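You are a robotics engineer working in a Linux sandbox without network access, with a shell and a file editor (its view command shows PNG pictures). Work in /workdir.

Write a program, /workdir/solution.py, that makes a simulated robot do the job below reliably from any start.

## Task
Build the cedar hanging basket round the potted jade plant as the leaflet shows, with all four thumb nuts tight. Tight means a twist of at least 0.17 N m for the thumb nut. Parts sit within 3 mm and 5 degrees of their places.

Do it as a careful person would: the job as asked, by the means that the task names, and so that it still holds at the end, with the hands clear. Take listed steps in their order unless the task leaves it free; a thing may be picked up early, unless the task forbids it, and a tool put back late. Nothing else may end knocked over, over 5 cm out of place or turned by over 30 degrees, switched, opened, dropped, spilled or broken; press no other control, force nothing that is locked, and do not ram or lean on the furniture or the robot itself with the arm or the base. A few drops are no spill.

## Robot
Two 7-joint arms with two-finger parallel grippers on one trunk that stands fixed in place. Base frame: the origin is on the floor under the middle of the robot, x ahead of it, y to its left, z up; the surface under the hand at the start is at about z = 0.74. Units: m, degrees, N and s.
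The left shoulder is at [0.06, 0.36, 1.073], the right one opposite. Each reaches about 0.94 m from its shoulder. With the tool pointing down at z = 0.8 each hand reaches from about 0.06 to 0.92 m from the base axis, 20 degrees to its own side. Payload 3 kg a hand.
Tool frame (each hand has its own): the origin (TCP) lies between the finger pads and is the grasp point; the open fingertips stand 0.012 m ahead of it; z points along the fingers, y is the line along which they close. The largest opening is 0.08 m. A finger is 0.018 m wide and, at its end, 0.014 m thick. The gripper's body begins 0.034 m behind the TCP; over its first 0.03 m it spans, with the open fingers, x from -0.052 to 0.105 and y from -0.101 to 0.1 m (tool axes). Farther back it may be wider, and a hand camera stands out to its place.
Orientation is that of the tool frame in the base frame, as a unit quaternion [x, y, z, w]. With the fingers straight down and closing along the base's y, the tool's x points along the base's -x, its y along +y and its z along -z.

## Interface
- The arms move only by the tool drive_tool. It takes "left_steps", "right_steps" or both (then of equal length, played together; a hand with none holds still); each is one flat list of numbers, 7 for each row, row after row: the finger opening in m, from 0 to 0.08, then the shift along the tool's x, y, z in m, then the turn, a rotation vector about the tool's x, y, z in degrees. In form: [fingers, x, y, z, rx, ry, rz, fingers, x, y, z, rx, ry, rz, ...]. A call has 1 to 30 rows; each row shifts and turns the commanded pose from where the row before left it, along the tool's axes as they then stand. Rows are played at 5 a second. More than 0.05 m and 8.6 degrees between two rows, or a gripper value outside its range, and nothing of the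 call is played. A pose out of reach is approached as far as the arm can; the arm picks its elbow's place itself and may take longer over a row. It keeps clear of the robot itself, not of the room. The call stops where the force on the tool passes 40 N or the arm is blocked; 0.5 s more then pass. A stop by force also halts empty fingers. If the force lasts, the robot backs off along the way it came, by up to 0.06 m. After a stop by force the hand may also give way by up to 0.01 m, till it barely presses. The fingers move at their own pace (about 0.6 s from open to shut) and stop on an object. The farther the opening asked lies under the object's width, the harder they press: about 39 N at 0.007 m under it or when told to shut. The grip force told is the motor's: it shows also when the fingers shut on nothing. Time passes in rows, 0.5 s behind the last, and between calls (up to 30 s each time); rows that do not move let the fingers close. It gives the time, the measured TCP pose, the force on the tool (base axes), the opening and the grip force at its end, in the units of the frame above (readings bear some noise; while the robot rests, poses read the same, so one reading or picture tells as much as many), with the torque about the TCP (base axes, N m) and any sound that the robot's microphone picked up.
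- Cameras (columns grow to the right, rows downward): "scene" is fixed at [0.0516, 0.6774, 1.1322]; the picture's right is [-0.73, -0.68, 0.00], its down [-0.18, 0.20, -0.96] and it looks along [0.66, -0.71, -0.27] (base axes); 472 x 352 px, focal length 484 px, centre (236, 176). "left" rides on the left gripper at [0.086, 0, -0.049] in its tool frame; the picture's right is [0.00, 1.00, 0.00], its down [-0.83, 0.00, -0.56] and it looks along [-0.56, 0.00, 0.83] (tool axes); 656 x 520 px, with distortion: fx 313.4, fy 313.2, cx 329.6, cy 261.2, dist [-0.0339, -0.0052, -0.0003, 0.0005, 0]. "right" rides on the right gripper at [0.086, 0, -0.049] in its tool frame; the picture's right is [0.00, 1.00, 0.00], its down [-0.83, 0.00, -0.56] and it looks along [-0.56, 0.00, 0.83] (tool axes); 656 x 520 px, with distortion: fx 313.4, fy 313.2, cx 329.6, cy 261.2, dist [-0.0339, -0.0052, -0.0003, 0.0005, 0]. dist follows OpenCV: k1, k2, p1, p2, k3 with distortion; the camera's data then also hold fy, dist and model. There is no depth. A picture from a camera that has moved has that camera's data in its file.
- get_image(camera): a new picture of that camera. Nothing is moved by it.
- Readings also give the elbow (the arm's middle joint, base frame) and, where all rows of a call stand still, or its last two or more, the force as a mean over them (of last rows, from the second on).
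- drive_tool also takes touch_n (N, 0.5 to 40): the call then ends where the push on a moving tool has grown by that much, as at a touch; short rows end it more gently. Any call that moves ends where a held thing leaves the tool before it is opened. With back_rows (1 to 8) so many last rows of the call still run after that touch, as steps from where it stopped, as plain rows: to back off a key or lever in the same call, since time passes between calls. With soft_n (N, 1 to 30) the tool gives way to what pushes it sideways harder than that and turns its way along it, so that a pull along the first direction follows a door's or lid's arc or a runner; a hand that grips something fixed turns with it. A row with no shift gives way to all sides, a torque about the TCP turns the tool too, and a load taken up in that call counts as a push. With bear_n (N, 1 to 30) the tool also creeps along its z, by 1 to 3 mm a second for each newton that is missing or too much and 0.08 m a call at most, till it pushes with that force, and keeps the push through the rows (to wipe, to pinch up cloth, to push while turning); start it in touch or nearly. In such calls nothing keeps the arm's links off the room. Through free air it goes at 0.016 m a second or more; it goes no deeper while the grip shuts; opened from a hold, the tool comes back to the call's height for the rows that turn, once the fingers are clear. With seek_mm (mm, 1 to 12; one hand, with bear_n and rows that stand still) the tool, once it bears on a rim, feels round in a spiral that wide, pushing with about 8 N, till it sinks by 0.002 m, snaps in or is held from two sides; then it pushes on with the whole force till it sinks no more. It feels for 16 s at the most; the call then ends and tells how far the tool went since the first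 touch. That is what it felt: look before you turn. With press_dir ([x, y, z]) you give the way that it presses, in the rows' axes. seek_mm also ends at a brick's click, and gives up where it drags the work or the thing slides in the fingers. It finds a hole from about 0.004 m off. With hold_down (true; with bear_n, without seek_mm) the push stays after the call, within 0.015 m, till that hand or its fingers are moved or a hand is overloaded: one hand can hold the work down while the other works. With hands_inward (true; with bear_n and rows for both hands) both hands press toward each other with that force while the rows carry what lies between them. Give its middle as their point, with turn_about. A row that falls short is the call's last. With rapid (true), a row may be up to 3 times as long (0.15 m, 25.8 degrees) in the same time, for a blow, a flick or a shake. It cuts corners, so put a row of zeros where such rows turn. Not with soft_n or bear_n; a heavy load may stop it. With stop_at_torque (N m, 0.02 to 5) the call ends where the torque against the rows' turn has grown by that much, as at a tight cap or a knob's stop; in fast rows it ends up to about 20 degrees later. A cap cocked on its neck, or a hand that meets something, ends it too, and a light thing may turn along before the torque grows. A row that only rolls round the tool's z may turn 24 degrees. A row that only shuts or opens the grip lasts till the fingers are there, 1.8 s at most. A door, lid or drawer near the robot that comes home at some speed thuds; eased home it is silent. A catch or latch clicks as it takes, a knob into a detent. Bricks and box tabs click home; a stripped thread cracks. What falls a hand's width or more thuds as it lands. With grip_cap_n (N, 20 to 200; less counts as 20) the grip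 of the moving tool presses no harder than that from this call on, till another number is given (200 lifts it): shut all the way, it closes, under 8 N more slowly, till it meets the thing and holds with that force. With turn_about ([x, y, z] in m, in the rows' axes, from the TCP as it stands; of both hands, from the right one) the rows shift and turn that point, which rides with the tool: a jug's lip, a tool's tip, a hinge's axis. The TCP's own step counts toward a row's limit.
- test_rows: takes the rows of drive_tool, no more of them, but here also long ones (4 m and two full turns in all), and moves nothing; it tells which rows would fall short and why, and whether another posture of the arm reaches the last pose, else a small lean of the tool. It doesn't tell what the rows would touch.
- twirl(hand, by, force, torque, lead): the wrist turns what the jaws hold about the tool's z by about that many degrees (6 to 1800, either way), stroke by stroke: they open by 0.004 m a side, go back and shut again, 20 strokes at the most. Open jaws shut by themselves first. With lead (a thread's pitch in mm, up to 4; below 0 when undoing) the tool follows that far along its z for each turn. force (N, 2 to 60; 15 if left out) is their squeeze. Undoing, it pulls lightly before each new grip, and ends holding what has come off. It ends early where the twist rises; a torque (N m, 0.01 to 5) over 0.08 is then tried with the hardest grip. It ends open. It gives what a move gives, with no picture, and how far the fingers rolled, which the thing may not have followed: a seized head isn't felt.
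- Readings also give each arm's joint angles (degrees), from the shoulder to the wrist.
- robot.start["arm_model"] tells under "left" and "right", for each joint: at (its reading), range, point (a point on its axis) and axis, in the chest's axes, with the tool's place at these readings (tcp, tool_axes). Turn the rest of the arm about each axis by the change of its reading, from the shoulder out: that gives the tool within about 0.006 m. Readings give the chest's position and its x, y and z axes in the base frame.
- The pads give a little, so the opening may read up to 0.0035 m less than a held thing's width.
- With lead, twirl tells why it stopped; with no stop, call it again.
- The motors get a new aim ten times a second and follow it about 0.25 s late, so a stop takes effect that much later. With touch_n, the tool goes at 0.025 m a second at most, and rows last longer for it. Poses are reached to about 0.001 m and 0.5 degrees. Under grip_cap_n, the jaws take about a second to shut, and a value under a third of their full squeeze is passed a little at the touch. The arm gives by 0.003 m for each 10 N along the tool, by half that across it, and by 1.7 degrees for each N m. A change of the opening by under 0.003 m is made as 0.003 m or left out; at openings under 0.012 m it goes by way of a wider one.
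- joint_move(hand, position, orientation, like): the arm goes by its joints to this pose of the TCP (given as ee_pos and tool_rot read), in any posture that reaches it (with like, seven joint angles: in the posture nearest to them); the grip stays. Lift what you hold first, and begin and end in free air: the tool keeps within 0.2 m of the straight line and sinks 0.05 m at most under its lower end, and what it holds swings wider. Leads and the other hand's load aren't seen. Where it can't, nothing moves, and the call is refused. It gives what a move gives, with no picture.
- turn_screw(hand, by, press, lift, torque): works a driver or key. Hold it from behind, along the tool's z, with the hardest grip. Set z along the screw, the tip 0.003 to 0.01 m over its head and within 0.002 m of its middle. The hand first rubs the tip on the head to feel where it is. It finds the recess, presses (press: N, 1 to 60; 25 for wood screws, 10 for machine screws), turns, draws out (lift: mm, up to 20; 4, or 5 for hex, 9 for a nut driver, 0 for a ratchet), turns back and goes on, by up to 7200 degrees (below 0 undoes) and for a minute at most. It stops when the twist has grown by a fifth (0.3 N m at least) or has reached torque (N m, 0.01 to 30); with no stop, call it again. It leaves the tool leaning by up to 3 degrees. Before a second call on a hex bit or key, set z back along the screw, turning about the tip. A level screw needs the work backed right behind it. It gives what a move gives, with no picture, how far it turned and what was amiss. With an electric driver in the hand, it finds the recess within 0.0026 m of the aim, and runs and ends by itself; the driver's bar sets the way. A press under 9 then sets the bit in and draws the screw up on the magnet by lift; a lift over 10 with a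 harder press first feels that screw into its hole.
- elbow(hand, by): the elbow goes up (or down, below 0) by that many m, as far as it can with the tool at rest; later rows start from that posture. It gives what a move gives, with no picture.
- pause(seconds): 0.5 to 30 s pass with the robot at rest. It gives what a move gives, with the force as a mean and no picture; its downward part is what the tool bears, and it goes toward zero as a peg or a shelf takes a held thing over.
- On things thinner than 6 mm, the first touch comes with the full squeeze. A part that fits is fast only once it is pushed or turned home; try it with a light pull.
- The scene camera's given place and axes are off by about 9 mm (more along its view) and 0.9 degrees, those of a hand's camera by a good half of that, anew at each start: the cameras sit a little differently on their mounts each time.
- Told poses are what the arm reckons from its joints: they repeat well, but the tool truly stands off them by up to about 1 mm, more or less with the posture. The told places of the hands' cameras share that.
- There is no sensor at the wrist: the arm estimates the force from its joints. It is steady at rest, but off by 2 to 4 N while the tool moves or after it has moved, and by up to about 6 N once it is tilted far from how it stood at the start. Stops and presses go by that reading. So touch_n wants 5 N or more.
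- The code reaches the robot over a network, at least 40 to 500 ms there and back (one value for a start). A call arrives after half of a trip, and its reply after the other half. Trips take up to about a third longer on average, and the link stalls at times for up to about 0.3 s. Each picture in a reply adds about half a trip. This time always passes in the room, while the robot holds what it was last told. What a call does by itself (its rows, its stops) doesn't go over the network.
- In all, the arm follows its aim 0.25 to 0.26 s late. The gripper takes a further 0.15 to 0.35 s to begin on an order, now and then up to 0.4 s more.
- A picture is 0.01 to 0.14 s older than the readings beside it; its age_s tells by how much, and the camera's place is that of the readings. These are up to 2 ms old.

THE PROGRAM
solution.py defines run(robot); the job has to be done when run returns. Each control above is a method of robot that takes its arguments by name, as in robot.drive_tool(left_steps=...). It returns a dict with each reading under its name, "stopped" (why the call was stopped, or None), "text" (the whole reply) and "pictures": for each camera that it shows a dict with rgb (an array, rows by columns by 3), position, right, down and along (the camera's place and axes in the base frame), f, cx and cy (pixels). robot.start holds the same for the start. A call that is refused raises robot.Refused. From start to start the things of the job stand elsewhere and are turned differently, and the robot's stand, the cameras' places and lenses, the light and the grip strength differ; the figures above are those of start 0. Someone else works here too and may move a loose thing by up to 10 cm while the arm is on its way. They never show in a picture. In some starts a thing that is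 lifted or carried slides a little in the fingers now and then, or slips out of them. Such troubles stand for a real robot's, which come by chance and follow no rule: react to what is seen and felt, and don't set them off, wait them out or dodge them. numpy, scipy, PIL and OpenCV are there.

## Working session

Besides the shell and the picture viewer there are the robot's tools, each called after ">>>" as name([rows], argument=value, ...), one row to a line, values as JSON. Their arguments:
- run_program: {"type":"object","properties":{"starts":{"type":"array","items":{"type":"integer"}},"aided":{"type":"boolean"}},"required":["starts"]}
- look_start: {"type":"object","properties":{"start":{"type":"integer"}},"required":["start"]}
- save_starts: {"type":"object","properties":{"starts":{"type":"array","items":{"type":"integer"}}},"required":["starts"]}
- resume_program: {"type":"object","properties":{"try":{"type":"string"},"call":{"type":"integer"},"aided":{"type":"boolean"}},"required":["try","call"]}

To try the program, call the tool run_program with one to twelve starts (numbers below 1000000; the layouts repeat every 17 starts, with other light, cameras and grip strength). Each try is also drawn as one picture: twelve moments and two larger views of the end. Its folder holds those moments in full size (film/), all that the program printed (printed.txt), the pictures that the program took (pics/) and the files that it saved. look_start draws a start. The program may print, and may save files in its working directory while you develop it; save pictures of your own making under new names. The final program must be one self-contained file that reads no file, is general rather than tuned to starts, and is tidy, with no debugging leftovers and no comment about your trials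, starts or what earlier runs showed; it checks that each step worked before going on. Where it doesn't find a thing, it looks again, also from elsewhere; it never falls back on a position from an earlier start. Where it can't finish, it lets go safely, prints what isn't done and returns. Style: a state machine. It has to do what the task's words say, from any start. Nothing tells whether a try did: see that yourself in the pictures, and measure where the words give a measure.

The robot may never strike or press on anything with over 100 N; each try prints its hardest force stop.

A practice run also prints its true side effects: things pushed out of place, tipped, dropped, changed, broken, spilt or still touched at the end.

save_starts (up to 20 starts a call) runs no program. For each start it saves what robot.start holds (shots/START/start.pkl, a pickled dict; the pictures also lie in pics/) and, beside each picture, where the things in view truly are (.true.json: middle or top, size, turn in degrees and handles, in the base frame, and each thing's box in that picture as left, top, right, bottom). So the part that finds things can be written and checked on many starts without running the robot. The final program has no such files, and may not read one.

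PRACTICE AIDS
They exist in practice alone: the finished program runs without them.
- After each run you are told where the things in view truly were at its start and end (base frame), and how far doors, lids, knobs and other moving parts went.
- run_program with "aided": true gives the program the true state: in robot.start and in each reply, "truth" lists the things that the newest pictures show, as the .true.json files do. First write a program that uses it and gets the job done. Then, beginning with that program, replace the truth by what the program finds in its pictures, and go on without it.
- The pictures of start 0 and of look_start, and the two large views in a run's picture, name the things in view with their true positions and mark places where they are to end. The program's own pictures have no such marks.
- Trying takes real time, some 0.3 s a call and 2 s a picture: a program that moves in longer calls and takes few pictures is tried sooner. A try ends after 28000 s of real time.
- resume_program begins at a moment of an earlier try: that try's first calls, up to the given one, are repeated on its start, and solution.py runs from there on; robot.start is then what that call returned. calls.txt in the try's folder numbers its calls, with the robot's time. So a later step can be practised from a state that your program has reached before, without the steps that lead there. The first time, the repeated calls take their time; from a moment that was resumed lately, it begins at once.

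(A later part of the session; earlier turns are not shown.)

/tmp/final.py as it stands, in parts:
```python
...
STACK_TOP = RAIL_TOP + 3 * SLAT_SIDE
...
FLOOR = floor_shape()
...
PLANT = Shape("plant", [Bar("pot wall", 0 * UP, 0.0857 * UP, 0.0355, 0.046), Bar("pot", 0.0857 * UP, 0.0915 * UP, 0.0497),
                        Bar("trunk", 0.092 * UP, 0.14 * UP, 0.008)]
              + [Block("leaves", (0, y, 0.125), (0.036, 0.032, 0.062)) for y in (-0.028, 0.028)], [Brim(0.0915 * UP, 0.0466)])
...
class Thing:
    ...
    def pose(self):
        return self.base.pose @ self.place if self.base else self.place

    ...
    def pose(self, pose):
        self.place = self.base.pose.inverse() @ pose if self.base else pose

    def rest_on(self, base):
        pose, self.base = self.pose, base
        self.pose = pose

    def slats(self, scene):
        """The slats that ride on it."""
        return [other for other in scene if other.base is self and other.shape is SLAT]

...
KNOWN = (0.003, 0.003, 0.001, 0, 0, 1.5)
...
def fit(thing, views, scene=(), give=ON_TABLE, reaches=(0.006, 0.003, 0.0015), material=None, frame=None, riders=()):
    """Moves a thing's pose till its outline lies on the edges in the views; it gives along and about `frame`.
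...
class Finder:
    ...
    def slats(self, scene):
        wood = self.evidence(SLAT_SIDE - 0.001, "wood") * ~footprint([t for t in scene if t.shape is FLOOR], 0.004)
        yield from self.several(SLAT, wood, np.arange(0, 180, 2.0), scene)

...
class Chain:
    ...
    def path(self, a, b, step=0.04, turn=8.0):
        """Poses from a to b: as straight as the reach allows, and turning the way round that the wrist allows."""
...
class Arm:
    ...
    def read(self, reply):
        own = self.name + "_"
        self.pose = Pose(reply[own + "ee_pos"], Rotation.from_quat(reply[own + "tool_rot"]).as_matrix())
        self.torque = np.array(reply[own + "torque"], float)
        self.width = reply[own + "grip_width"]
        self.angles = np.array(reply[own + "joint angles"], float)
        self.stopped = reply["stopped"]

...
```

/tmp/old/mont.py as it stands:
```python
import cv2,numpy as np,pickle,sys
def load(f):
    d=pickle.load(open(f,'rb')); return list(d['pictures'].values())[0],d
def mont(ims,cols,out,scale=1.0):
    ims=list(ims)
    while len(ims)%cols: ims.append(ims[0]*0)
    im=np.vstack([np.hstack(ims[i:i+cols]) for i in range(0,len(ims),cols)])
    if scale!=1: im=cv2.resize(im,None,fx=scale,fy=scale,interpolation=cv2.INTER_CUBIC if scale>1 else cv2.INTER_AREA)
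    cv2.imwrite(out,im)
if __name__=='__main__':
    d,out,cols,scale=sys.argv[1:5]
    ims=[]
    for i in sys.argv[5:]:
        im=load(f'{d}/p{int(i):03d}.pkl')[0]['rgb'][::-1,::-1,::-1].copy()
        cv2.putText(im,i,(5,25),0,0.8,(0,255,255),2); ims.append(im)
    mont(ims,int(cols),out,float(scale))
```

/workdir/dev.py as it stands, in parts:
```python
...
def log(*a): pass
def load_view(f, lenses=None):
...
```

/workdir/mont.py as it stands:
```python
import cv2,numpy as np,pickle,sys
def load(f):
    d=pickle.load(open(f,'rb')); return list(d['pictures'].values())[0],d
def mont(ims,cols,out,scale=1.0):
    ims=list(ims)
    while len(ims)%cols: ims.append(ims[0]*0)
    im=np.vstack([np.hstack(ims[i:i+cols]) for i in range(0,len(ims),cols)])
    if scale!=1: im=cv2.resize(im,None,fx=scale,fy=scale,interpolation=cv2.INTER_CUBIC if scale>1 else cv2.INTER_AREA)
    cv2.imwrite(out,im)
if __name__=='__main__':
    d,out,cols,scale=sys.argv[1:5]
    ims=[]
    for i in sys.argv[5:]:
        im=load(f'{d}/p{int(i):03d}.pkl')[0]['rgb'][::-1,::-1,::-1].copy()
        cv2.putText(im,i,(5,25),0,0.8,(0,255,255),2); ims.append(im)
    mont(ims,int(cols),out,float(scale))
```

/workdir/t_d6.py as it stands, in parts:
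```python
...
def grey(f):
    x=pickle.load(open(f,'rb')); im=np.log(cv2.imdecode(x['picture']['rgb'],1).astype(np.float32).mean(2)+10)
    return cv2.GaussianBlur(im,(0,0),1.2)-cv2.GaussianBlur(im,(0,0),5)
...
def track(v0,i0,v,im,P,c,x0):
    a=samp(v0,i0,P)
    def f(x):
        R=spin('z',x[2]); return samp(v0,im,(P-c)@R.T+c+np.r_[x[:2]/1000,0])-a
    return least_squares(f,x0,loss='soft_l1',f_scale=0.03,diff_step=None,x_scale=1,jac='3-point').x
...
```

```bash
cd /workdir; cat > /tmp/t12.py <<'E'
import sys; sys.path.insert(0,"/workdir")
from dev import *
for d in sys.argv[1:]:
    d=glob.glob('/workdir/runs/%s*'%d)[0]; L=open(d+"/log.txt").read().split("\n"); tag=None; last=None; print(d); res={}
    seq=[]
    for l in L:
        w=l.split()
        if len(w)>1 and w[1]=="SHOT": tag=(w[0],' '.join(w[2:]))
        if len(w)>1 and w[1]=="look" and tag:
            v=load_view(d+"/v%03d.pkl"%int(w[2])); W=v.world; p=next(t for t in W if t.shape is PLANT); fl=next(t for t in W if t.shape is FLOOR)
            p.rest_on(fl)
            for _ in range(2): fit(fl,[v],W,KNOWN,(0.006,0.003,0.0015),riders=fl.slats(W))
            for _ in range(2): s,c=fit(p,[v],W,(0.003,0.003,0,0,0,0),(0.006,0.003,0.0015))
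            res.setdefault(tag,[]).append(np.r_[1000*(p.pose.p-fl.pose.p)[:2],1000*fl.pose.p[:2]])
    for k,v in res.items():
        m=np.mean(v,0); print('  %-16s'%k[1], np.round(m[:2],2), 'd', np.round(m-last,2) if last is not None else '', np.round(np.ptp(v,axis=0)[:2],2)); last=m
E
python3 /tmp/t12.py 034 035 036; grep -A12 "SHOT start" runs/036_start1017/log.txt | sed 's/  */ /g' | cut -c1-120 | tail -10
```

```text
/workdir/runs/034_start1017
  start            [0.8  3.14] d  [1.03 0.61]
  lift             [0.15 2.87] d [-0.65 -0.26  0.19 -0.64] [0.38 1.13]
  push             [0.86 2.24] d [ 0.71 -0.64 -1.13  0.94] [0.2  0.02]
  cap              [0.45 1.91] d [-0.42 -0.33  0.62 -0.41] [0.01 0.37]
  base             [0.48 1.45] d [ 0.03 -0.46 -0.34  0.49] [0.22 0.32]
  push             [0.93 0.94] d [ 0.45 -0.51 -0.14 -0.47] [0.38 0.74]
  back             [1.21 0.68] d [ 0.28 -0.26  0.93  0.12] [1.19 0.24]
  push             [1.38 0.19] d [ 0.18 -0.49 -0.94  0.12] [0.43 1.05]
  base             [0.96 0.45] d [-0.42  0.25  0.53 -0.01] [0.35 0.55]
  back             [1.43 0.21] d [ 0.47 -0.24  0.45 -0.13] [0.4  0.12]
  lift             [ 1.42 -0.22] d [-0.01 -0.43 -0.93  0.92] [0.28 1.06]
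/workdir/runs/035_start1017
  start            [0.66 2.84] d  [0.13 0.29]
  two 25.5         [0.68 0.82] d [ 0.02 -2.02 -0.27  0.28] [0.74 2.86]
  two 24           [0.57 3.04] d [-0.11  2.21 -0.27 -0.48] [0.04 0.41]
  dither           [0.83 1.84] d [ 0.26 -1.2   0.33  0.4 ] [0.23 0.23]
  back two         [0.82 1.89] d [-0.01  0.05  0.43 -0.29] [0.85 0.86]
  dy +1            [0.91 1.12] d [ 0.09 -0.76 -0.16 -0.43] [0.12 0.54]
  dy -1            [0.84 0.27] d [-0.06 -0.86 -0.03 -0.21] [0.02 0.4 ]
  base             [0.93 0.1 ] d [ 0.08 -0.17 -0.14  0.27] [0.   0.12]
/workdir/runs/036_start1017
  start            [0.34 2.88] d  [0.48 0.18]
  dy-1 25.5        [0.66 1.39] d [ 0.32 -1.49  0.07 -0.07] [0.39 2.84]
  dy-1 24          [0.64 3.67] d [-0.02  2.28  0.41 -0.65] [0.34 0.7 ]
  dy-1 29 25.5     [0.24 2.43] d [-0.4  -1.23 -0.5   0.68] [0.33 1.4 ]
  dy-1 26.5        [0.39 3.64] d [ 0.15  1.21  0.03 -0.17] [0.37 0.13]
  back two         [-0.11  3.15] d [-0.5  -0.48  0.05 -0.1 ] [0.72 0.21]
  dy+1.5 25.5      [0.22 2.95] d [ 0.33 -0.21 -0.51  0.08] [0.18 0.16]
  dy-1 plain       [0.95 2.03] d [ 0.72 -0.91 -0.09 -0.07] [0.25 0.36]
 1558.5 . 797 l [ 0.4724 -0.0183 0.852 ] yaw -97.8 tilt 14.2 F [-2. -1.2 0.2] Tz -0.06 w 0.0239 g21 q [ -3 28 42 130 -14
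 1563.1 . 798 l [ 0.4729 -0.0187 0.852 ] yaw 2.4 tilt 14.1 F [-1.9 0.4 -0.3] Tz -0.01 w 0.0246 g21 q [ 53 20 -10 132 -19
 1566.4 . 799 l [ 0.4727 -0.0184 0.8517] yaw -97.7 tilt 14.1 F [-2.5 -0.9 0.4] Tz 0.05 w 0.0246 g21 q [ -2 28 41 130 -13
 1571.7 . 800 l [ 0.4734 -0.0185 0.8522] yaw 2.2 tilt 14.0 F [1.4 1.9 0. ] Tz -0.03 w 0.0244 g21 q [ 53 20 -11 132 -19 1
 1575.1 . 801 l [ 0.4721 -0.0185 0.8519] yaw -98.0 tilt 14.1 F [-1.3 -0.1 0.8] Tz -0.04 w 0.0244 g21 q [ -2 27 41 130 -1
 1580.5 . 802 l [ 0.4729 -0.0181 0.8518] yaw 2.2 tilt 14.0 F [-2.3 4.8 0.4] Tz -0.11 w 0.0239 g21 q [ 54 20 -11 131 -18 
 1583.8 . 803 l [ 0.4726 -0.0181 0.8516] yaw -98.1 tilt 14.3 F [-3.1 -1.5 0.9] Tz -0.09 w 0.0239 g21 q [ -2 27 40 130 -1
 1588.8 . 804 l [ 0.4732 -0.0181 0.8516] yaw 2.5 tilt 14.1 F [-0.5 3.9 -0.6] Tz -0.17 w 0.0245 g21 q [ 55 21 -12 132 -18
 1592.1 . 805 l [ 0.4725 -0.0183 0.8513] yaw -98.0 tilt 14.2 F [-2.5 0.8 0.7] Tz -0.11 w 0.0245 g21 q [ -1 27 40 130 -12
 1593.1 . 806 l [ 0.4736 -0.018 0.8517] yaw -98.1 tilt 14.3 F [0.1 0.9 0.5] Tz -0.18 w 0.0356 g0 q [ -1 27 40 130 -12 22
```

```bash
cd /workdir; cat t_d6.py; cat t_d5.py | head -30
```

```text
from dev import *
from scipy.ndimage import map_coordinates
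from scipy.optimize import least_squares
def grey(f):
    x=pickle.load(open(f,'rb')); im=np.log(cv2.imdecode(x['picture']['rgb'],1).astype(np.float32).mean(2)+10)
    return cv2.GaussianBlur(im,(0,0),1.2)-cv2.GaussianBlur(im,(0,0),5)
def samp(v,im,P):
    u=v.project(P); return map_coordinates(im,[u[:,1],u[:,0]],order=1,mode='nearest')
def track(v0,i0,v,im,P,c,x0):
    a=samp(v0,i0,P)
    def f(x):
        R=spin('z',x[2]); return samp(v0,im,(P-c)@R.T+c+np.r_[x[:2]/1000,0])-a
    return least_squares(f,x0,loss='soft_l1',f_scale=0.03,diff_step=None,x_scale=1,jac='3-point').x
for d in sorted(glob.glob("runs/%s*"%sys.argv[1])):
    L=open(d+"/log.txt").read().split("\n"); print(d); mode=None; seqs=[]
    for l in L:
        w=l.split()
        if len(w)<2: continue
        if w[1]=="TIGHTEN": seqs.append([l[16:32],None,[]])
        if w[1]=="STROKE": mode=seqs[-1][1]=w[2]
        if w[1]=="look" and mode: mode=None; seqs[-1][2].append(d+"/v%03d.pkl"%int(w[2]))
    for tag,mode,fs in seqs:
        v0=load_view(fs[0]); i0=grey(fs[0]); fl=next(t for t in v0.world if t.shape is FLOOR); c=fl.pose.p
        g=np.mgrid[-.1:.1:.001,-.1:.1:.001].reshape(2,-1).T
        soil=fl.pose(np.c_[g,np.full(len(g),0.012+0.088)][np.hypot(*g.T)<0.046])
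        m=(np.abs(np.abs(g[:,0])-0.08)<0.012); top=fl.pose(np.c_[g,np.full(len(g),STACK_TOP)][m]); m=(np.abs(np.abs(g[:,1])-0.08)<0.012)&(np.abs(g[:,0])<0.06); top=np.vstack([top,fl.pose(np.c_[g,np.full(len(g),STACK_TOP-0.02)][m])])
        def ok(P):
            u=v0.project(P); return P[(u>8).all(1)&(u[:,0]<648)&(u[:,1]<440)&(np.linalg.norm(P-v0.tool.p,axis=1)>0.04)]
        soil,top=ok(soil),ok(top); a=b=np.zeros(3); out=[]
        for f in fs[1:]:
            im=grey(f); b=track(v0,i0,None,im,top,c,b+1e-3); a=track(v0,i0,None,im,soil,c,a+1e-3); out.append(a[:2]-b[:2])
        print("  ",tag,mode,len(soil),len(top)); print("      x"," ".join("%4.1f"%o[0] for o in out)); print("      y"," ".join("%4.1f"%o[1] for o in out))
from dev import *
for d in sorted(glob.glob("runs/%s*"%sys.argv[1])):
    L=open(d+"/log.txt").read().split("\n"); print(d); mode=None; out=[]; P=None
    for l in L:
        w=l.split()
        if len(w)<2: continue
        if w[1]=="TIGHTEN": out.append("\n  "+l[8:46]); first=True
        if w[1]=="STROKE":
            mode=w[2]
            if first: out.append(mode); first=False
        if w[1]=="look" and mode:
            mode=None
            v=load_view(d+"/v%03d.pkl"%int(w[2])); W=v.world; p=next(t for t in W if t.shape is PLANT); fl=next(t for t in W if t.shape is FLOOR)
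            p.rest_on(fl); s0,c0=fit(fl,[v],W,KNOWN,(0.006,0.003,0.0015),riders=fl.slats(W)); s,c=fit(p,[v],W,(0.003,0.003,0,0,0,0),(0.006,0.003,0.0015))
            o=1000*(p.pose.p-fl.pose.p); out.append("(%.1f,%.1f)"%(*o[:2],))
    print(*out)
```

```bash
cd /workdir; cat > /tmp/t13.py <<'E'
import sys; sys.path.insert(0,"/workdir")
src=open('/workdir/t_d6.py').read().split('for d in sorted')[0]; exec(src)
for d in sys.argv[1:]:
    d=glob.glob('/workdir/runs/%s*'%d)[0]; L=open(d+"/log.txt").read().split("\n"); tag=None; print(d); seq=[]
    for l in L:
        w=l.split()
        if len(w)>1 and w[1]=="SHOT": tag=(w[0],' '.join(w[2:]))
        if len(w)>1 and w[1]=="look" and tag: seq.append((tag,d+"/v%03d.pkl"%int(w[2])))
    v0=load_view(seq[0][1]); i0=grey(seq[0][1]); fl=next(t for t in v0.world if t.shape is FLOOR); c=fl.pose.p
    g=np.mgrid[-.1:.1:.001,-.1:.1:.001].reshape(2,-1).T
    soil=fl.pose(np.c_[g,np.full(len(g),0.012+0.088)][np.hypot(*g.T)<0.046])
    m=(np.abs(np.abs(g[:,1])-0.08)<0.012); top=fl.pose(np.c_[g,np.full(len(g),STACK_TOP)][m]); m=(np.abs(np.abs(g[:,0])-0.08)<0.012)&(np.abs(g[:,1])<0.06); top=np.vstack([top,fl.pose(np.c_[g,np.full(len(g),STACK_TOP-0.02)][m])])
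    a=b=np.zeros(3); res={}
    for tag,f in seq:
        im=grey(f); b=track(v0,i0,None,im,top,c,b+1e-3); a=track(v0,i0,None,im,soil,c,a+1e-3); res.setdefault(tag,[]).append(a[:2]-b[:2])
    last=np.zeros(2)
    for k,v in res.items():
        m=np.mean(v,0); print('  %-16s'%k[1],np.round(m,2),'d',np.round(m-last,2),np.round(np.ptp(v,axis=0),2)); last=m
E
python3 /tmp/t13.py 034 035 036
```

```text
/workdir/runs/034_start1017
  start            [-0.01 -0.02] d [-0.01 -0.02] [0.02 0.04]
  lift             [-0.17 -0.19] d [-0.16 -0.17] [0.1  0.03]
  push             [ 0.04 -0.19] d [0.21 0.  ] [0.06 0.  ]
  cap              [ 0.13 -0.92] d [ 0.09 -0.73] [0.09 0.01]
  base             [ 0.18 -0.94] d [ 0.05 -0.03] [0.04 0.02]
  push             [ 0.55 -1.95] d [ 0.37 -1.01] [0.01 0.03]
  back             [ 0.9  -2.01] d [ 0.35 -0.06] [0.02 0.03]
  push             [ 1.03 -2.46] d [ 0.13 -0.45] [0.05 0.12]
  base             [ 0.81 -2.61] d [-0.22 -0.15] [0.01 0.06]
  back             [ 0.91 -2.32] d [0.1  0.28] [0.01 0.01]
  lift             [ 0.86 -2.3 ] d [-0.05  0.02] [0.02 0.01]
/workdir/runs/035_start1017
  start            [0.   0.04] d [0.   0.04] [0.   0.08]
  two 25.5         [-0.    0.02] d [-0.   -0.02] [0.01 0.02]
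  two 24           [-0.05  0.41] d [-0.05  0.4 ] [0.08 0.02]
  dither           [ 0.51 -1.  ] d [ 0.56 -1.41] [0.02 0.02]
  back two         [ 0.52 -1.04] d [ 0.   -0.03] [0.04 0.03]
  dy +1            [ 0.63 -1.23] d [ 0.11 -0.19] [0.01 0.11]
  dy -1            [ 1.  -2.5] d [ 0.37 -1.28] [0.01 0.13]
  base             [ 0.77 -2.32] d [-0.23  0.19] [0.02 0.03]
/workdir/runs/036_start1017
  start            [-0.02  0.04] d [-0.02  0.04] [0.04 0.08]
  dy-1 25.5        [0.02 0.2 ] d [0.04 0.16] [0.09 0.04]
  dy-1 24          [0.14 0.43] d [0.12 0.23] [0.06 0.04]
  dy-1 29 25.5     [0.04 0.47] d [-0.11  0.05] [0.02 0.02]
  dy-1 26.5        [ 0.13 -0.07] d [ 0.09 -0.55] [0.08 0.1 ]
  back two         [0.15 0.15] d [0.02 0.22] [0.04 0.01]
  dy+1.5 25.5      [0.36 0.05] d [ 0.21 -0.1 ] [0.04 0.04]
  dy-1 plain       [ 0.88 -1.18] d [ 0.52 -1.23] [0.04 0.16]
```

```bash
cd /workdir; ls; cat mk.sh; wc -l src/*.py; grep -n "NUT_WIDTH" src/*.py; diff -r src /tmp/src_047pre && echo same
```

```text
__pycache__
ba0.py
ba1.py
ba2.py
ba3.py
cal0.npy
cals.pkl
cals2.pkl
col.py
dev.py
devcam.py
devw.py
fk.py
lg.sh
lib0.py
m1.py
m2.py
m3.py
mk.sh
mont.py
montage.py
ov.py
pics
res.sh
runs
shots
solution.py
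src
start0
t_brass.py
t_cal.py
t_d5.py
t_d6.py
t_d7.py
t_dbg.py
t_dbg2.py
t_dims.py
t_dims2.py
t_dims3.py
t_drift.py
t_fall.py
t_find.py
t_fl.py
t_flip.py
t_fore.py
t_fore2.py
t_fore3.py
t_fore4.py
t_fore5.py
t_fore6.py
t_hand.py
t_held.py
t_ik.py
t_ik2.py
t_ik3.py
t_kin.py
t_leaf.py
t_low.py
t_near.py
t_nut.py
t_perch.py
t_pl.py
t_plan.py
t_pot.py
t_prof.py
t_rake.py
t_rec.py
t_rod.py
t_routes.py
t_share.py
t_site.py
t_site2.py
t_site3.py
t_site4.py
t_site5.py
t_site6.py
t_stat.py
t_swing.py
t_wall.py
v
#!/bin/bash
# usage: mk.sh [extra files]   dev build with logging
cd /workdir; cat src/[0-9]*.py src/x_log.py "$@" > solution.py; python3 -m py_compile solution.py
   124 src/10_core.py
   268 src/12_shapes.py
   135 src/15_view.py
   105 src/16_fit.py
   109 src/17_calib.py
   319 src/18_find.py
   222 src/20_arm.py
    96 src/22_room.py
   137 src/24_grips.py
   528 src/26_world.py
   383 src/30_skills.py
   175 src/40_job.py
    28 src/x_arm0.py
    31 src/x_drop.py
    11 src/x_drop2.py
    15 src/x_e1.py
    50 src/x_e2.py
    13 src/x_e3.py
    33 src/x_e4.py
    21 src/x_e5.py
    26 src/x_e6.py
    44 src/x_e7.py
    33 src/x_exp.py
   111 src/x_log.py
     1 src/x_opt.py
    10 src/x_util.py
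  3028 total
src/24_grips.py:7:NUT_WIDTH, NUT_OPENING, ROD_WIDTH, POT_WIDTH = 0.0245, 0.035, 0.0055, 0.075
src/24_grips.py:49:    return Grip(use, Pose(0.009 * UP, tool_axes(yaw, pitch)), NUT_OPENING, NUT_WIDTH, abs(pitch) / 100)
src/24_grips.py:117:            swing = make_swing(pose.R, point, yaw, pitches, NUT_OPENING, NUT_WIDTH)
src/26_world.py:324:            width = NUT_WIDTH if seat not in self.open_seats(NUT) else ROD_WIDTH
src/30_skills.py:333:            arrived = arm.play(back + [NUT_WIDTH, 0.0])       # shutting at one go would jolt the plant out of its place
src/30_skills.py:334:            if not arrived or abs(arm.width - NUT_WIDTH) > 0.003:
same
```

```bash
cd /workdir; cat src/30_skills.py
```

```text
# ---------------------------------------------------------------- handling things

IN_HAND = {SLAT: (0.003, 0.0004, 0.002, 1.0, 4.0, 1.0), PLANT: (0.002, 0.001, 0.002, 3.0, 0.7, 0),
           HANGER: (0.002, 0.0004, 0.002, 1.5, 4.0, 2.0), NUT: (0.0007, 0.0003, 0.0015, 0.5, 3.0, 0)}
# The points of a part that lead the way onto the rods or into the ring, and how well they have to be lined up.
LEADS = {SLAT: (np.array([[-ROD_OFFSET, 0, -0.01], [ROD_OFFSET, 0, -0.01]]), 0.0011), PLANT: (np.zeros((1, 3)), 0.0012),
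         HANGER: (CORNERS, 0.0011), NUT: (np.array([[0, 0, -0.008]]), 0.0007)}
THREAD_TURN = 6 * 360                 # a nut meets its seat after about so many degrees
FULL_TWIST = 0.36                     # N m; about all that the pads can pass on to a nut
PROOF_TWIST = 0.22                    # N m; a nut that bears this is tight


class Hands:
    """What the hands do. Each skill checks its result and raises Trouble if it is not as it should be."""

    def __init__(self, world):
        self.world = world
        self.lay = None               # how the thing that was taken last lay before

    # ------------------------------------------------------------ going and looking

    def follow_route(self, arm, tool):
        *corners, tool = self.world.route(arm, tool)
        arm.cruise(*corners)
        if corners[-1].gap(tool)[0] > 0.001:
            arm.cruise(tool)

    def park(self, arm):
        if arm.pose.gap(arm.parking)[0] > 0.02:
            self.follow_route(arm, arm.parking)

    def travel(self, arm, tool):
        for other in self.world.arms:
            if other is not arm:
                self.park(other)
        self.follow_route(arm, tool)

    def locate(self, thing, views, give=STANDING, material=None):
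        """Fits a thing to the views, in the end only by one material, if given. The last view must not belie it."""
        before, scene = thing.pose, self.world.standing
        share, count = fit(thing, views[-1:], scene, give, (0.008, 0.004, 0.002), riders=thing.slats(scene))
        if share < 0.4 or count < thing.shape.fewest:
            thing.pose = before
            if count >= thing.shape.fewest or len(views) == 1 and share < 0.4:
                raise Trouble("the %s is not where it should be" % thing.shape.name)
        fit(thing, views, scene, give, (0.003, 0.0015), material)

    def recognise(self, part, view):
        """Finds out from a close view where and which way up a loose part lies."""
        if not Finder([view], self.world.level).recognise(part, self.world.standing, 0.45):
            raise Trouble("the %s is not where it should be" % part.shape.name)

    def measure_load(self, arm, view):
        """Fits the load's pose in the hand anew. Returns how far it has sunk in the fingers, or None if it is not seen."""
        load, before, trials, reaches = arm.load, arm.load.pose, [], (0.008, 0.004, 0.002, 0.0015)
        for sag in (0.0, 0.008, 0.016):
            load.pose = before.raised(-sag)
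            share, count = fit(load, [view], self.world.standing, IN_HAND[load.shape], reaches, frame=view.tool)
            hidden = load.shape.tall and not sag and count < load.shape.fewest      # then only the fingers can tell
            trials.append(Trial(1.0, before) if hidden else Trial(share - 10 * sag, load.pose))
        best = max(trials, key=lambda trial: trial.share)
        load.pose = best.pose if best.share > 0.35 else before
        view.held = [Thing(load.shape, load.pose)]
        return arm.pose.p[2] - (best.pose @ before.inverse())(arm.pose.p)[2] if best.share > 0.35 else None

    def watch(self, arm):
        """A picture that shows the load still well in the hand."""
        view = arm.look()
        sunk = self.measure_load(arm, view)
        if sunk is None or sunk > 0.006:
            raise Trouble("the %s has slid in the hand" % arm.load.shape.name)
        return view

    # ------------------------------------------------------------ taking and letting go

    def reach_for(self, move):
        """Brings the open fingers down to their grip, by eye."""
        arm, thing, grip = move.arm, move.thing, move.grip
        arm.opening, planned = grip.opening, thing.pose
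        self.world.attempts.append((arm, grip, planned.p))
        self.travel(arm, (planned @ grip.pose).raised(HOVER))
        views = [arm.look()]
        if thing.loose and grip.use is not Use.RAKE:
            self.recognise(thing, views[0])
            if np.any(np.array(planned.gap(thing.pose)) > (0.015, 12)):
                raise Surprise("the %s lies otherwise than was thought" % thing.shape.name)
        give = ANYHOW if thing.upright and thing.pose.tilt > 1 or self.world.perched(thing) else STANDING
        self.locate(thing, views, give)
        for _ in range(2):
            tool = thing.pose @ grip.pose
            if not self.world.room(thing).clear(approach_hulls(arm, tool.raised(0.001), grip.opening), -0.0015):
                raise Trouble("the way to the %s is not free" % thing.shape.name)
            way = [tool.shifted(0.035 * unit(UP - tool.R[2, 1] * tool.R[:, 1])), tool] if len(views) == 1 else [tool]
            if not arm.move(*way, step=0.005, rest=3, touch_n=9):
                raise Trouble("the hand met something on its way to the %s" % thing.shape.name)
            arm.aim = arm.pose
            views.append(arm.look())
            self.locate(thing, views, give)
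            if np.all(np.array(arm.pose.gap(thing.pose @ grip.pose)) < (0.0025, 2.0)):
                break

    def grasp(self, arm, width):
        arm.jaws(0.0)
        if abs(arm.width - width) > 0.003:
            raise Trouble("the fingers did not close on what they should")

    def take(self, move):
        arm, thing = move.arm, move.thing
        self.reach_for(move)
        nominal = move.grip.pose.inverse()
        place = nominal.shifted(((arm.pose.inverse() @ thing.pose).p - nominal.p) * (1, 0, 1))
        self.grasp(arm, move.grip.width)
        self.lay = thing.pose
        arm.load, thing.base, thing.place = thing, arm, place
        arm.go(arm.aim.raised(thing.shape.lift), step=0.005)
        self.watch(arm)

    def let_go(self, arm, opening):
        """Opens the fingers and draws the hand back up."""
        if arm.load:
            arm.load.rest_on(None)
            arm.load = None
        arm.play([opening, opening] + arm.chain.path(arm.aim, arm.aim.raised(0.02), 0.01))
        arm.go(arm.chain.within(arm.aim.raised(HOVER - 0.02)))

    def tool_for(self, arm, pose):
        """The tool's pose that puts the load at a pose."""
        return pose @ arm.load.place.inverse()

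    def set_down(self, arm, goal, opening):
        thing = arm.load
        self.travel(arm, self.tool_for(arm, goal.raised(thing.shape.lift)))
        if self.measure_load(arm, arm.look()) is not None:
            arm.go(self.tool_for(arm, goal.raised(0.006)), step=0.015)
        arm.move(arm.aim.raised(goal.p[2] - thing.pose.p[2] - 0.001), step=0.002, rest=1, touch_n=6)
        if thing.shape is PLANT and goal.tilt > 10:       # the pot leans on the hand, and comes to stand as that backs away
            thing.rest_on(None)
            arm.jaws(OPEN)
            arm.move(*(backed(arm.aim, by).raised(-0.008) for by in (0.015, BACKING)), step=0.003, touch_n=12)
        self.let_go(arm, opening)
        thing.pose = self.world.landing(thing.shape, Pose(thing.pose.p, goal.R))
        self.recognise(thing, arm.look())

    # ------------------------------------------------------------ moving things on the table

    def perform(self, move):
        """Carries out a move that prepares the building."""
        if move.grip.use in (Use.SLIDE, Use.TUG):
            self.slide(move)
        elif move.grip.use is Use.RAKE:
            self.rake(move)
        else:
            self.take(move)
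            self.set_down(move.arm, move.goal, move.grip.opening)

    def slide(self, move):
        arm, floor = move.arm, move.thing
        self.reach_for(move)
        self.grasp(arm, move.grip.width)
        hold = floor.pose.inverse() @ arm.aim
        way = [pose @ hold for pose in (self.world.sweep(move.goal) if move.grip.use is Use.SLIDE else (floor.pose, move.goal))]
        arrived = arm.play([pose for a, b in zip(way, way[1:]) for pose in arm.chain.path(a, b, 0.016, 4.0)] + way[-1:] * 2)
        floor.pose = flat_pose(*(arm.pose @ hold.inverse()).p[:2], self.world.level, (arm.pose @ hold.inverse()).yaw)
        self.let_go(arm, move.grip.opening)
        self.locate(floor, [arm.look()])
        if not arrived:
            raise Trouble("the basket stuck on its way")
        self.world.goal = None

    def rake(self, move):
        """Draws a slat nearer. The hand leaves by the way it came, since the wrist may be bent back there."""
        arm, slat = move.arm, move.thing
        shift = at_height(move.goal.p - slat.pose.p, 0)
        self.reach_for(move)
        start = arm.aim
        arm.move(start.shifted(shift), step=0.005, rest=1, touch_n=15)
        slat.pose, pivot = slat.pose.shifted(shift - 0.003 * unit(shift)), Pose(arm.pose.p)
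        arm.go(start, start.raised(HOVER), start.raised(HOVER).shifted(shift), step=0.015)
        view = arm.look()
        arm.go(start.raised(HOVER))
        poses = [pivot @ flat_pose(0, 0, 0, turn) @ pivot.inverse() @ slat.pose for turn in range(-30, 31, 5)]
        if not Finder([view], self.world.level).place(slat, poses, self.world.standing, 0.45):
            raise Trouble("the slat is not where it should be")

    # ------------------------------------------------------------ building parts in

    def line_up(self, arm, seat):
        """Brings the load to just above the rods' tips, over its seat (a pose in the floor's frame).

        Returns the level shift that is still to be made on the way down.
        """
        load, floor = arm.load, self.world.floor
        leads, tolerance = LEADS[load.shape]
        entry = seat.raised(ROD_TOP - seat.p[2] - load.shape.low[2])
        self.travel(arm, self.world.outlook(arm, self.tool_for(arm, (floor.pose @ entry).raised(0.015))))
        views = []
        for attempt in range(5):
            if attempt:
                tool = self.tool_for(arm, self.corrected(load, (floor.pose @ entry).raised(0.004)))
                arm.go(tool.raised(0.01), tool, step=0.02)
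            views = views[:1] + [self.watch(arm)]
            self.locate(floor, views, KNOWN, "steel" if load.shape is NUT else None)
            misses = ((floor.pose @ entry)(leads) - load.pose(leads)) * (1, 1, 0)
            if attempt and np.linalg.norm(misses, axis=1).max() < tolerance:
                break
        return 0.6 * misses.mean(0)

    @staticmethod
    def corrected(load, goal):
        """The goal, but with as much of the load's present turn as is too small for the wrist to set right."""
        twist = load.pose.twist_to(goal)
        twist[3:5] *= np.degrees(np.linalg.norm(twist[3:5])) > 0.8
        twist[5] *= load.shape is not NUT and abs(np.degrees(twist[5])) > 0.25
        return load.pose.nudged(twist)

    def enter(self, arm, seat):
        """Lines the load up and lowers it past the rods' tips. If it catches, lifts it again and returns False."""
        miss = self.line_up(arm, seat)
        held, start = arm.load.place, arm.aim
        free = arm.move(start.shifted(miss - 0.014 * UP), step=0.002, rest=3, touch_n=9)
        self.watch(arm)
        if free and held.gap(arm.load.place)[1] < 2.0:
            return True
        arm.go(start.raised(0.01), step=0.005)
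        return False

    def lower(self, arm, goal, wiggle):
        """Lowers the load into its seat; with a wiggle, after lifting and turning it a little. False if it sticks."""
        part = arm.load
        if wiggle:
            arm.move(arm.aim.raised(0.005), step=0.002, rest=3)
            self.watch(arm)
            arm.move(self.tool_for(arm, Pose(at_height(goal.p, part.pose.p[2] + 0.002), spin("z", wiggle) @ goal.R)), rest=2)
        for above, step in ((0.004, 0.005), (-0.001, 0.002)):
            drop = goal.p[2] + above - part.pose.p[2]
            if drop < 0 and not arm.move(arm.aim.raised(drop), step=step, rest=2, touch_n=9):
                break
        return part.pose.p[2] - goal.p[2] < 0.005

    def build_in(self, move):
        """Takes a slat, the plant or the hanger and lowers it into its seat."""
        arm, part, floor = move.arm, move.thing, self.world.floor
        seat = floor.pose.inverse() @ move.goal
        self.take(move)
        if not any(self.enter(arm, seat) for _ in range(3)):
            raise Trouble("the %s catches on its way in" % part.shape.name)
        if not any(self.lower(arm, floor.pose @ seat, wiggle) for wiggle in (0, 0.5, -0.5)):
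            raise Trouble("the %s sticks above its seat" % part.shape.name)
        hold = part.place.inverse()
        self.let_go(arm, move.grip.opening)
        part.pose = flat_pose(*part.pose.p[:2], (floor.pose @ seat).p[2], part.pose.yaw)
        self.inspect(arm, part)
        if part.shape is PLANT:
            self.centre(move._replace(grip=move.grip._replace(pose=Pose(move.grip.pose.p, hold.R))), seat)
        if not self.world.settle(part):
            raise Trouble("the %s does not sit in its seat" % part.shape.name)

    def inspect(self, arm, part):
        """Measures the basket and a part that was just put into it, in one picture."""
        view = arm.look()
        self.locate(self.world.floor, [view], KNOWN)
        self.locate(part, [view], KNOWN if part.shape is PLANT else SEATED)

    def measure_leaves(self, arm, plant):
        """Measures the plant's yaw in a picture from right above it."""
        ways = [tool_axes(arm.pose.yaw + 180 + turn, 20) for turn in sorted(range(-180, 180, 20), key=abs)]
        tools = [Pose(plant.pose.p + 0.34 * UP - axes @ arm.lens.mount.p, axes) for axes in ways]
        self.travel(arm, next(filter(arm.chain.reaches, tools), tools[0]))
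        view = arm.look()
        offsets = np.arange(0.008, 0.027, 0.001)[:, None, None] * circle(UP, 180)
        yaw = leaf_yaw(offsets, view.sample("green", view.project(plant.pose.p + 0.13 * UP + offsets)))
        plant.pose = Pose(plant.pose.p, spin("z", plant.pose.yaw + wrap(yaw - plant.pose.yaw, 180)))

    def centre(self, move, seat):
        """The ring leaves the pot more play than its place allows: this sets it right, by its trunk."""
        arm, plant, grip = move.arm, move.thing, move.grip
        lead = np.zeros(6)
        for attempt in range(4):
            self.measure_leaves(arm, plant)
            miss = plant.pose.twist_to(self.world.floor.pose @ seat) * (1, 1, 0, 0, 0, 1)
            if np.linalg.norm(miss[:2]) < 0.0013 and abs(np.degrees(miss[5])) < 2.5:
                break
            lead += 0.7 * miss * (attempt > 0)
            start, end = plant.pose @ grip.pose, plant.pose.nudged(miss + lead) @ grip.pose
            self.travel(arm, start.raised(HOVER))
            arm.go(start, step=0.01)
            self.grasp(arm, grip.width)
            arm.move(start.raised(0.004), end.raised(0.004), end, step=0.002, turn=2.0, rest=2, touch_n=12)
            self.let_go(arm, grip.opening)
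            plant.pose = plant.pose.nudged(miss)
            self.inspect(arm, plant)

    def start_nut(self, move):
        """Takes a nut and sets it on its rod."""
        arm, nut, floor = move.arm, move.thing, self.world.floor
        seat = floor.pose.inverse() @ move.goal
        self.take(move)
        miss = self.line_up(arm, seat)
        depth = (floor.pose @ seat).p[2] + THREAD_LENGTH - nut.pose.p[2]
        arm.move(arm.aim.shifted(at_height(miss, depth - 0.001)), step=0.0015, rest=2, touch_n=7)
        if nut.pose.p[2] - (floor.pose @ seat).p[2] > THREAD_LENGTH + 0.0025:
            arm.play([arm.aim] * 2, bear_n=8, seek_mm=3, press_dir=[float(v) for v in -UP @ arm.pose.R])
            arm.aim = arm.pose
        self.watch(arm)
        if nut.pose.p[2] - (floor.pose @ seat).p[2] > THREAD_LENGTH + 0.0025:
            raise Trouble("the nut did not go onto its rod")
        self.let_go(arm, move.grip.opening)
        self.inspect(arm, nut)
        if not self.world.settle(nut):
            raise Trouble("the nut does not sit on its rod")

    def tighten(self, nut):
        """Turns a nut down, stroke by stroke, till it has stood the twist three times running."""
        world, seat = self.world, self.world.seat_of(nut)
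        stroke = max(world.strokes(world.floor.pose, seat),
                     key=lambda s: min(s.width, 100) + s.pitch - s.arm.pose.gap(nut.pose)[0])
        if stroke.width < 30:
            raise Trouble("there is no room to turn the nut")
        arm = stroke.arm
        self.reach_for(Move(arm, nut, nut_grip(stroke.middle - nut.pose.yaw, stroke.pitch), nut.pose, []))
        axis = at_height(nut.pose.p, world.level + seat.p[2])

        def tool(yaw):
            return nut_grip(yaw, stroke.pitch).pose.shifted(axis)

        turned, stood, unloaded = 0.0, 0, []
        while stood < 3:
            if turned > THREAD_TURN + 720:
                raise Trouble("the nut does not tighten")
            back = [NUT_OPENING] + arm.chain.path(arm.aim, tool(stroke.high)) + [tool(stroke.high)]
            arrived = arm.play(back + [NUT_WIDTH, 0.0])       # shutting at one go would jolt the plant out of its place
            if not arrived or abs(arm.width - NUT_WIDTH) > 0.003:
                raise Trouble("the fingers did not close on the nut")
            unloaded.append(arm.torque[2])
            limit = (FULL_TWIST if turned < THREAD_TURN + 180 else PROOF_TWIST) + np.median(unloaded) - arm.torque[2]
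            nearly_down = stood or turned + stroke.width > THREAD_TURN - 60
            width, pace = (min(stroke.width, 45), 2.5) if nearly_down else (stroke.width, 8.0)
            free = arm.move(tool(stroke.high - width), turn=pace, rest=1, stop_at_torque=float(max(limit, 0.1)))
            if not free and "torque" not in arm.stopped:
                raise Trouble("the hand was stopped at the nut: %s" % arm.stopped)
            turned += wrap(stroke.high - arm.pose.yaw - 180)
            stood = 0 if free else stood + 1
        self.let_go(arm, NUT_OPENING)
        nut.place = Pose(seat.p)
        self.inspect(arm, nut)
        above, nut.place = nut.place.p[2] - seat.p[2], Pose(seat.p)
        if above > 0.003:
            raise Trouble("the nut is stuck above its seat")
        world.tight.append(nut)

    def overview(self, arm):
        """A picture of the whole basket from an arm's side."""
        floor = self.world.floor.pose
        yaw = bearing(floor.p - arm.chain.shoulder)
        self.travel(arm, Pose(floor.p - 0.05 * heading(yaw) + 0.37 * UP, tool_axes(yaw, 5)))
        return arm.look()

    # ------------------------------------------------------------ after trouble

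    def free(self, arm):
        """Puts down what a hand still holds: on a free spot, or if that has failed, right where it is. Then raises the hand."""
        load, world = arm.load, self.world
        if load:
            arm.jaws(0.0)
            self.measure_load(arm, arm.look())
        if load and arm.width > 0.003 and not world.threaded(load):
            lay, self.lay = self.lay, None
            if lay:
                return self.put_away(arm, lay)
            arm.move(arm.aim.raised(world.level - load.cloud[:, 2].min()), step=0.005, rest=1, touch_n=6)
        if load or arm.pose.p[2] < world.level + 0.3:
            self.let_go(arm, min(max(arm.opening, arm.width + 0.008, 0.02), OPEN))

    def put_away(self, arm, lay):
        load, opening = arm.load, min(arm.width + 0.012, OPEN)
        room = self.world.room(load)
        for spot in self.world.spots(load, False, None if Thing(load.shape, lay).upright else lay.R):
            if self.world.access(arm, self.tool_for(arm, spot.raised(0.003)), opening, room, 0.003) == []:
                arm.move(arm.aim.raised(0.02), step=0.005, rest=1)
                return self.set_down(arm, spot, opening)
        raise Trouble("there is no room to put the %s down" % load.shape.name)
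```

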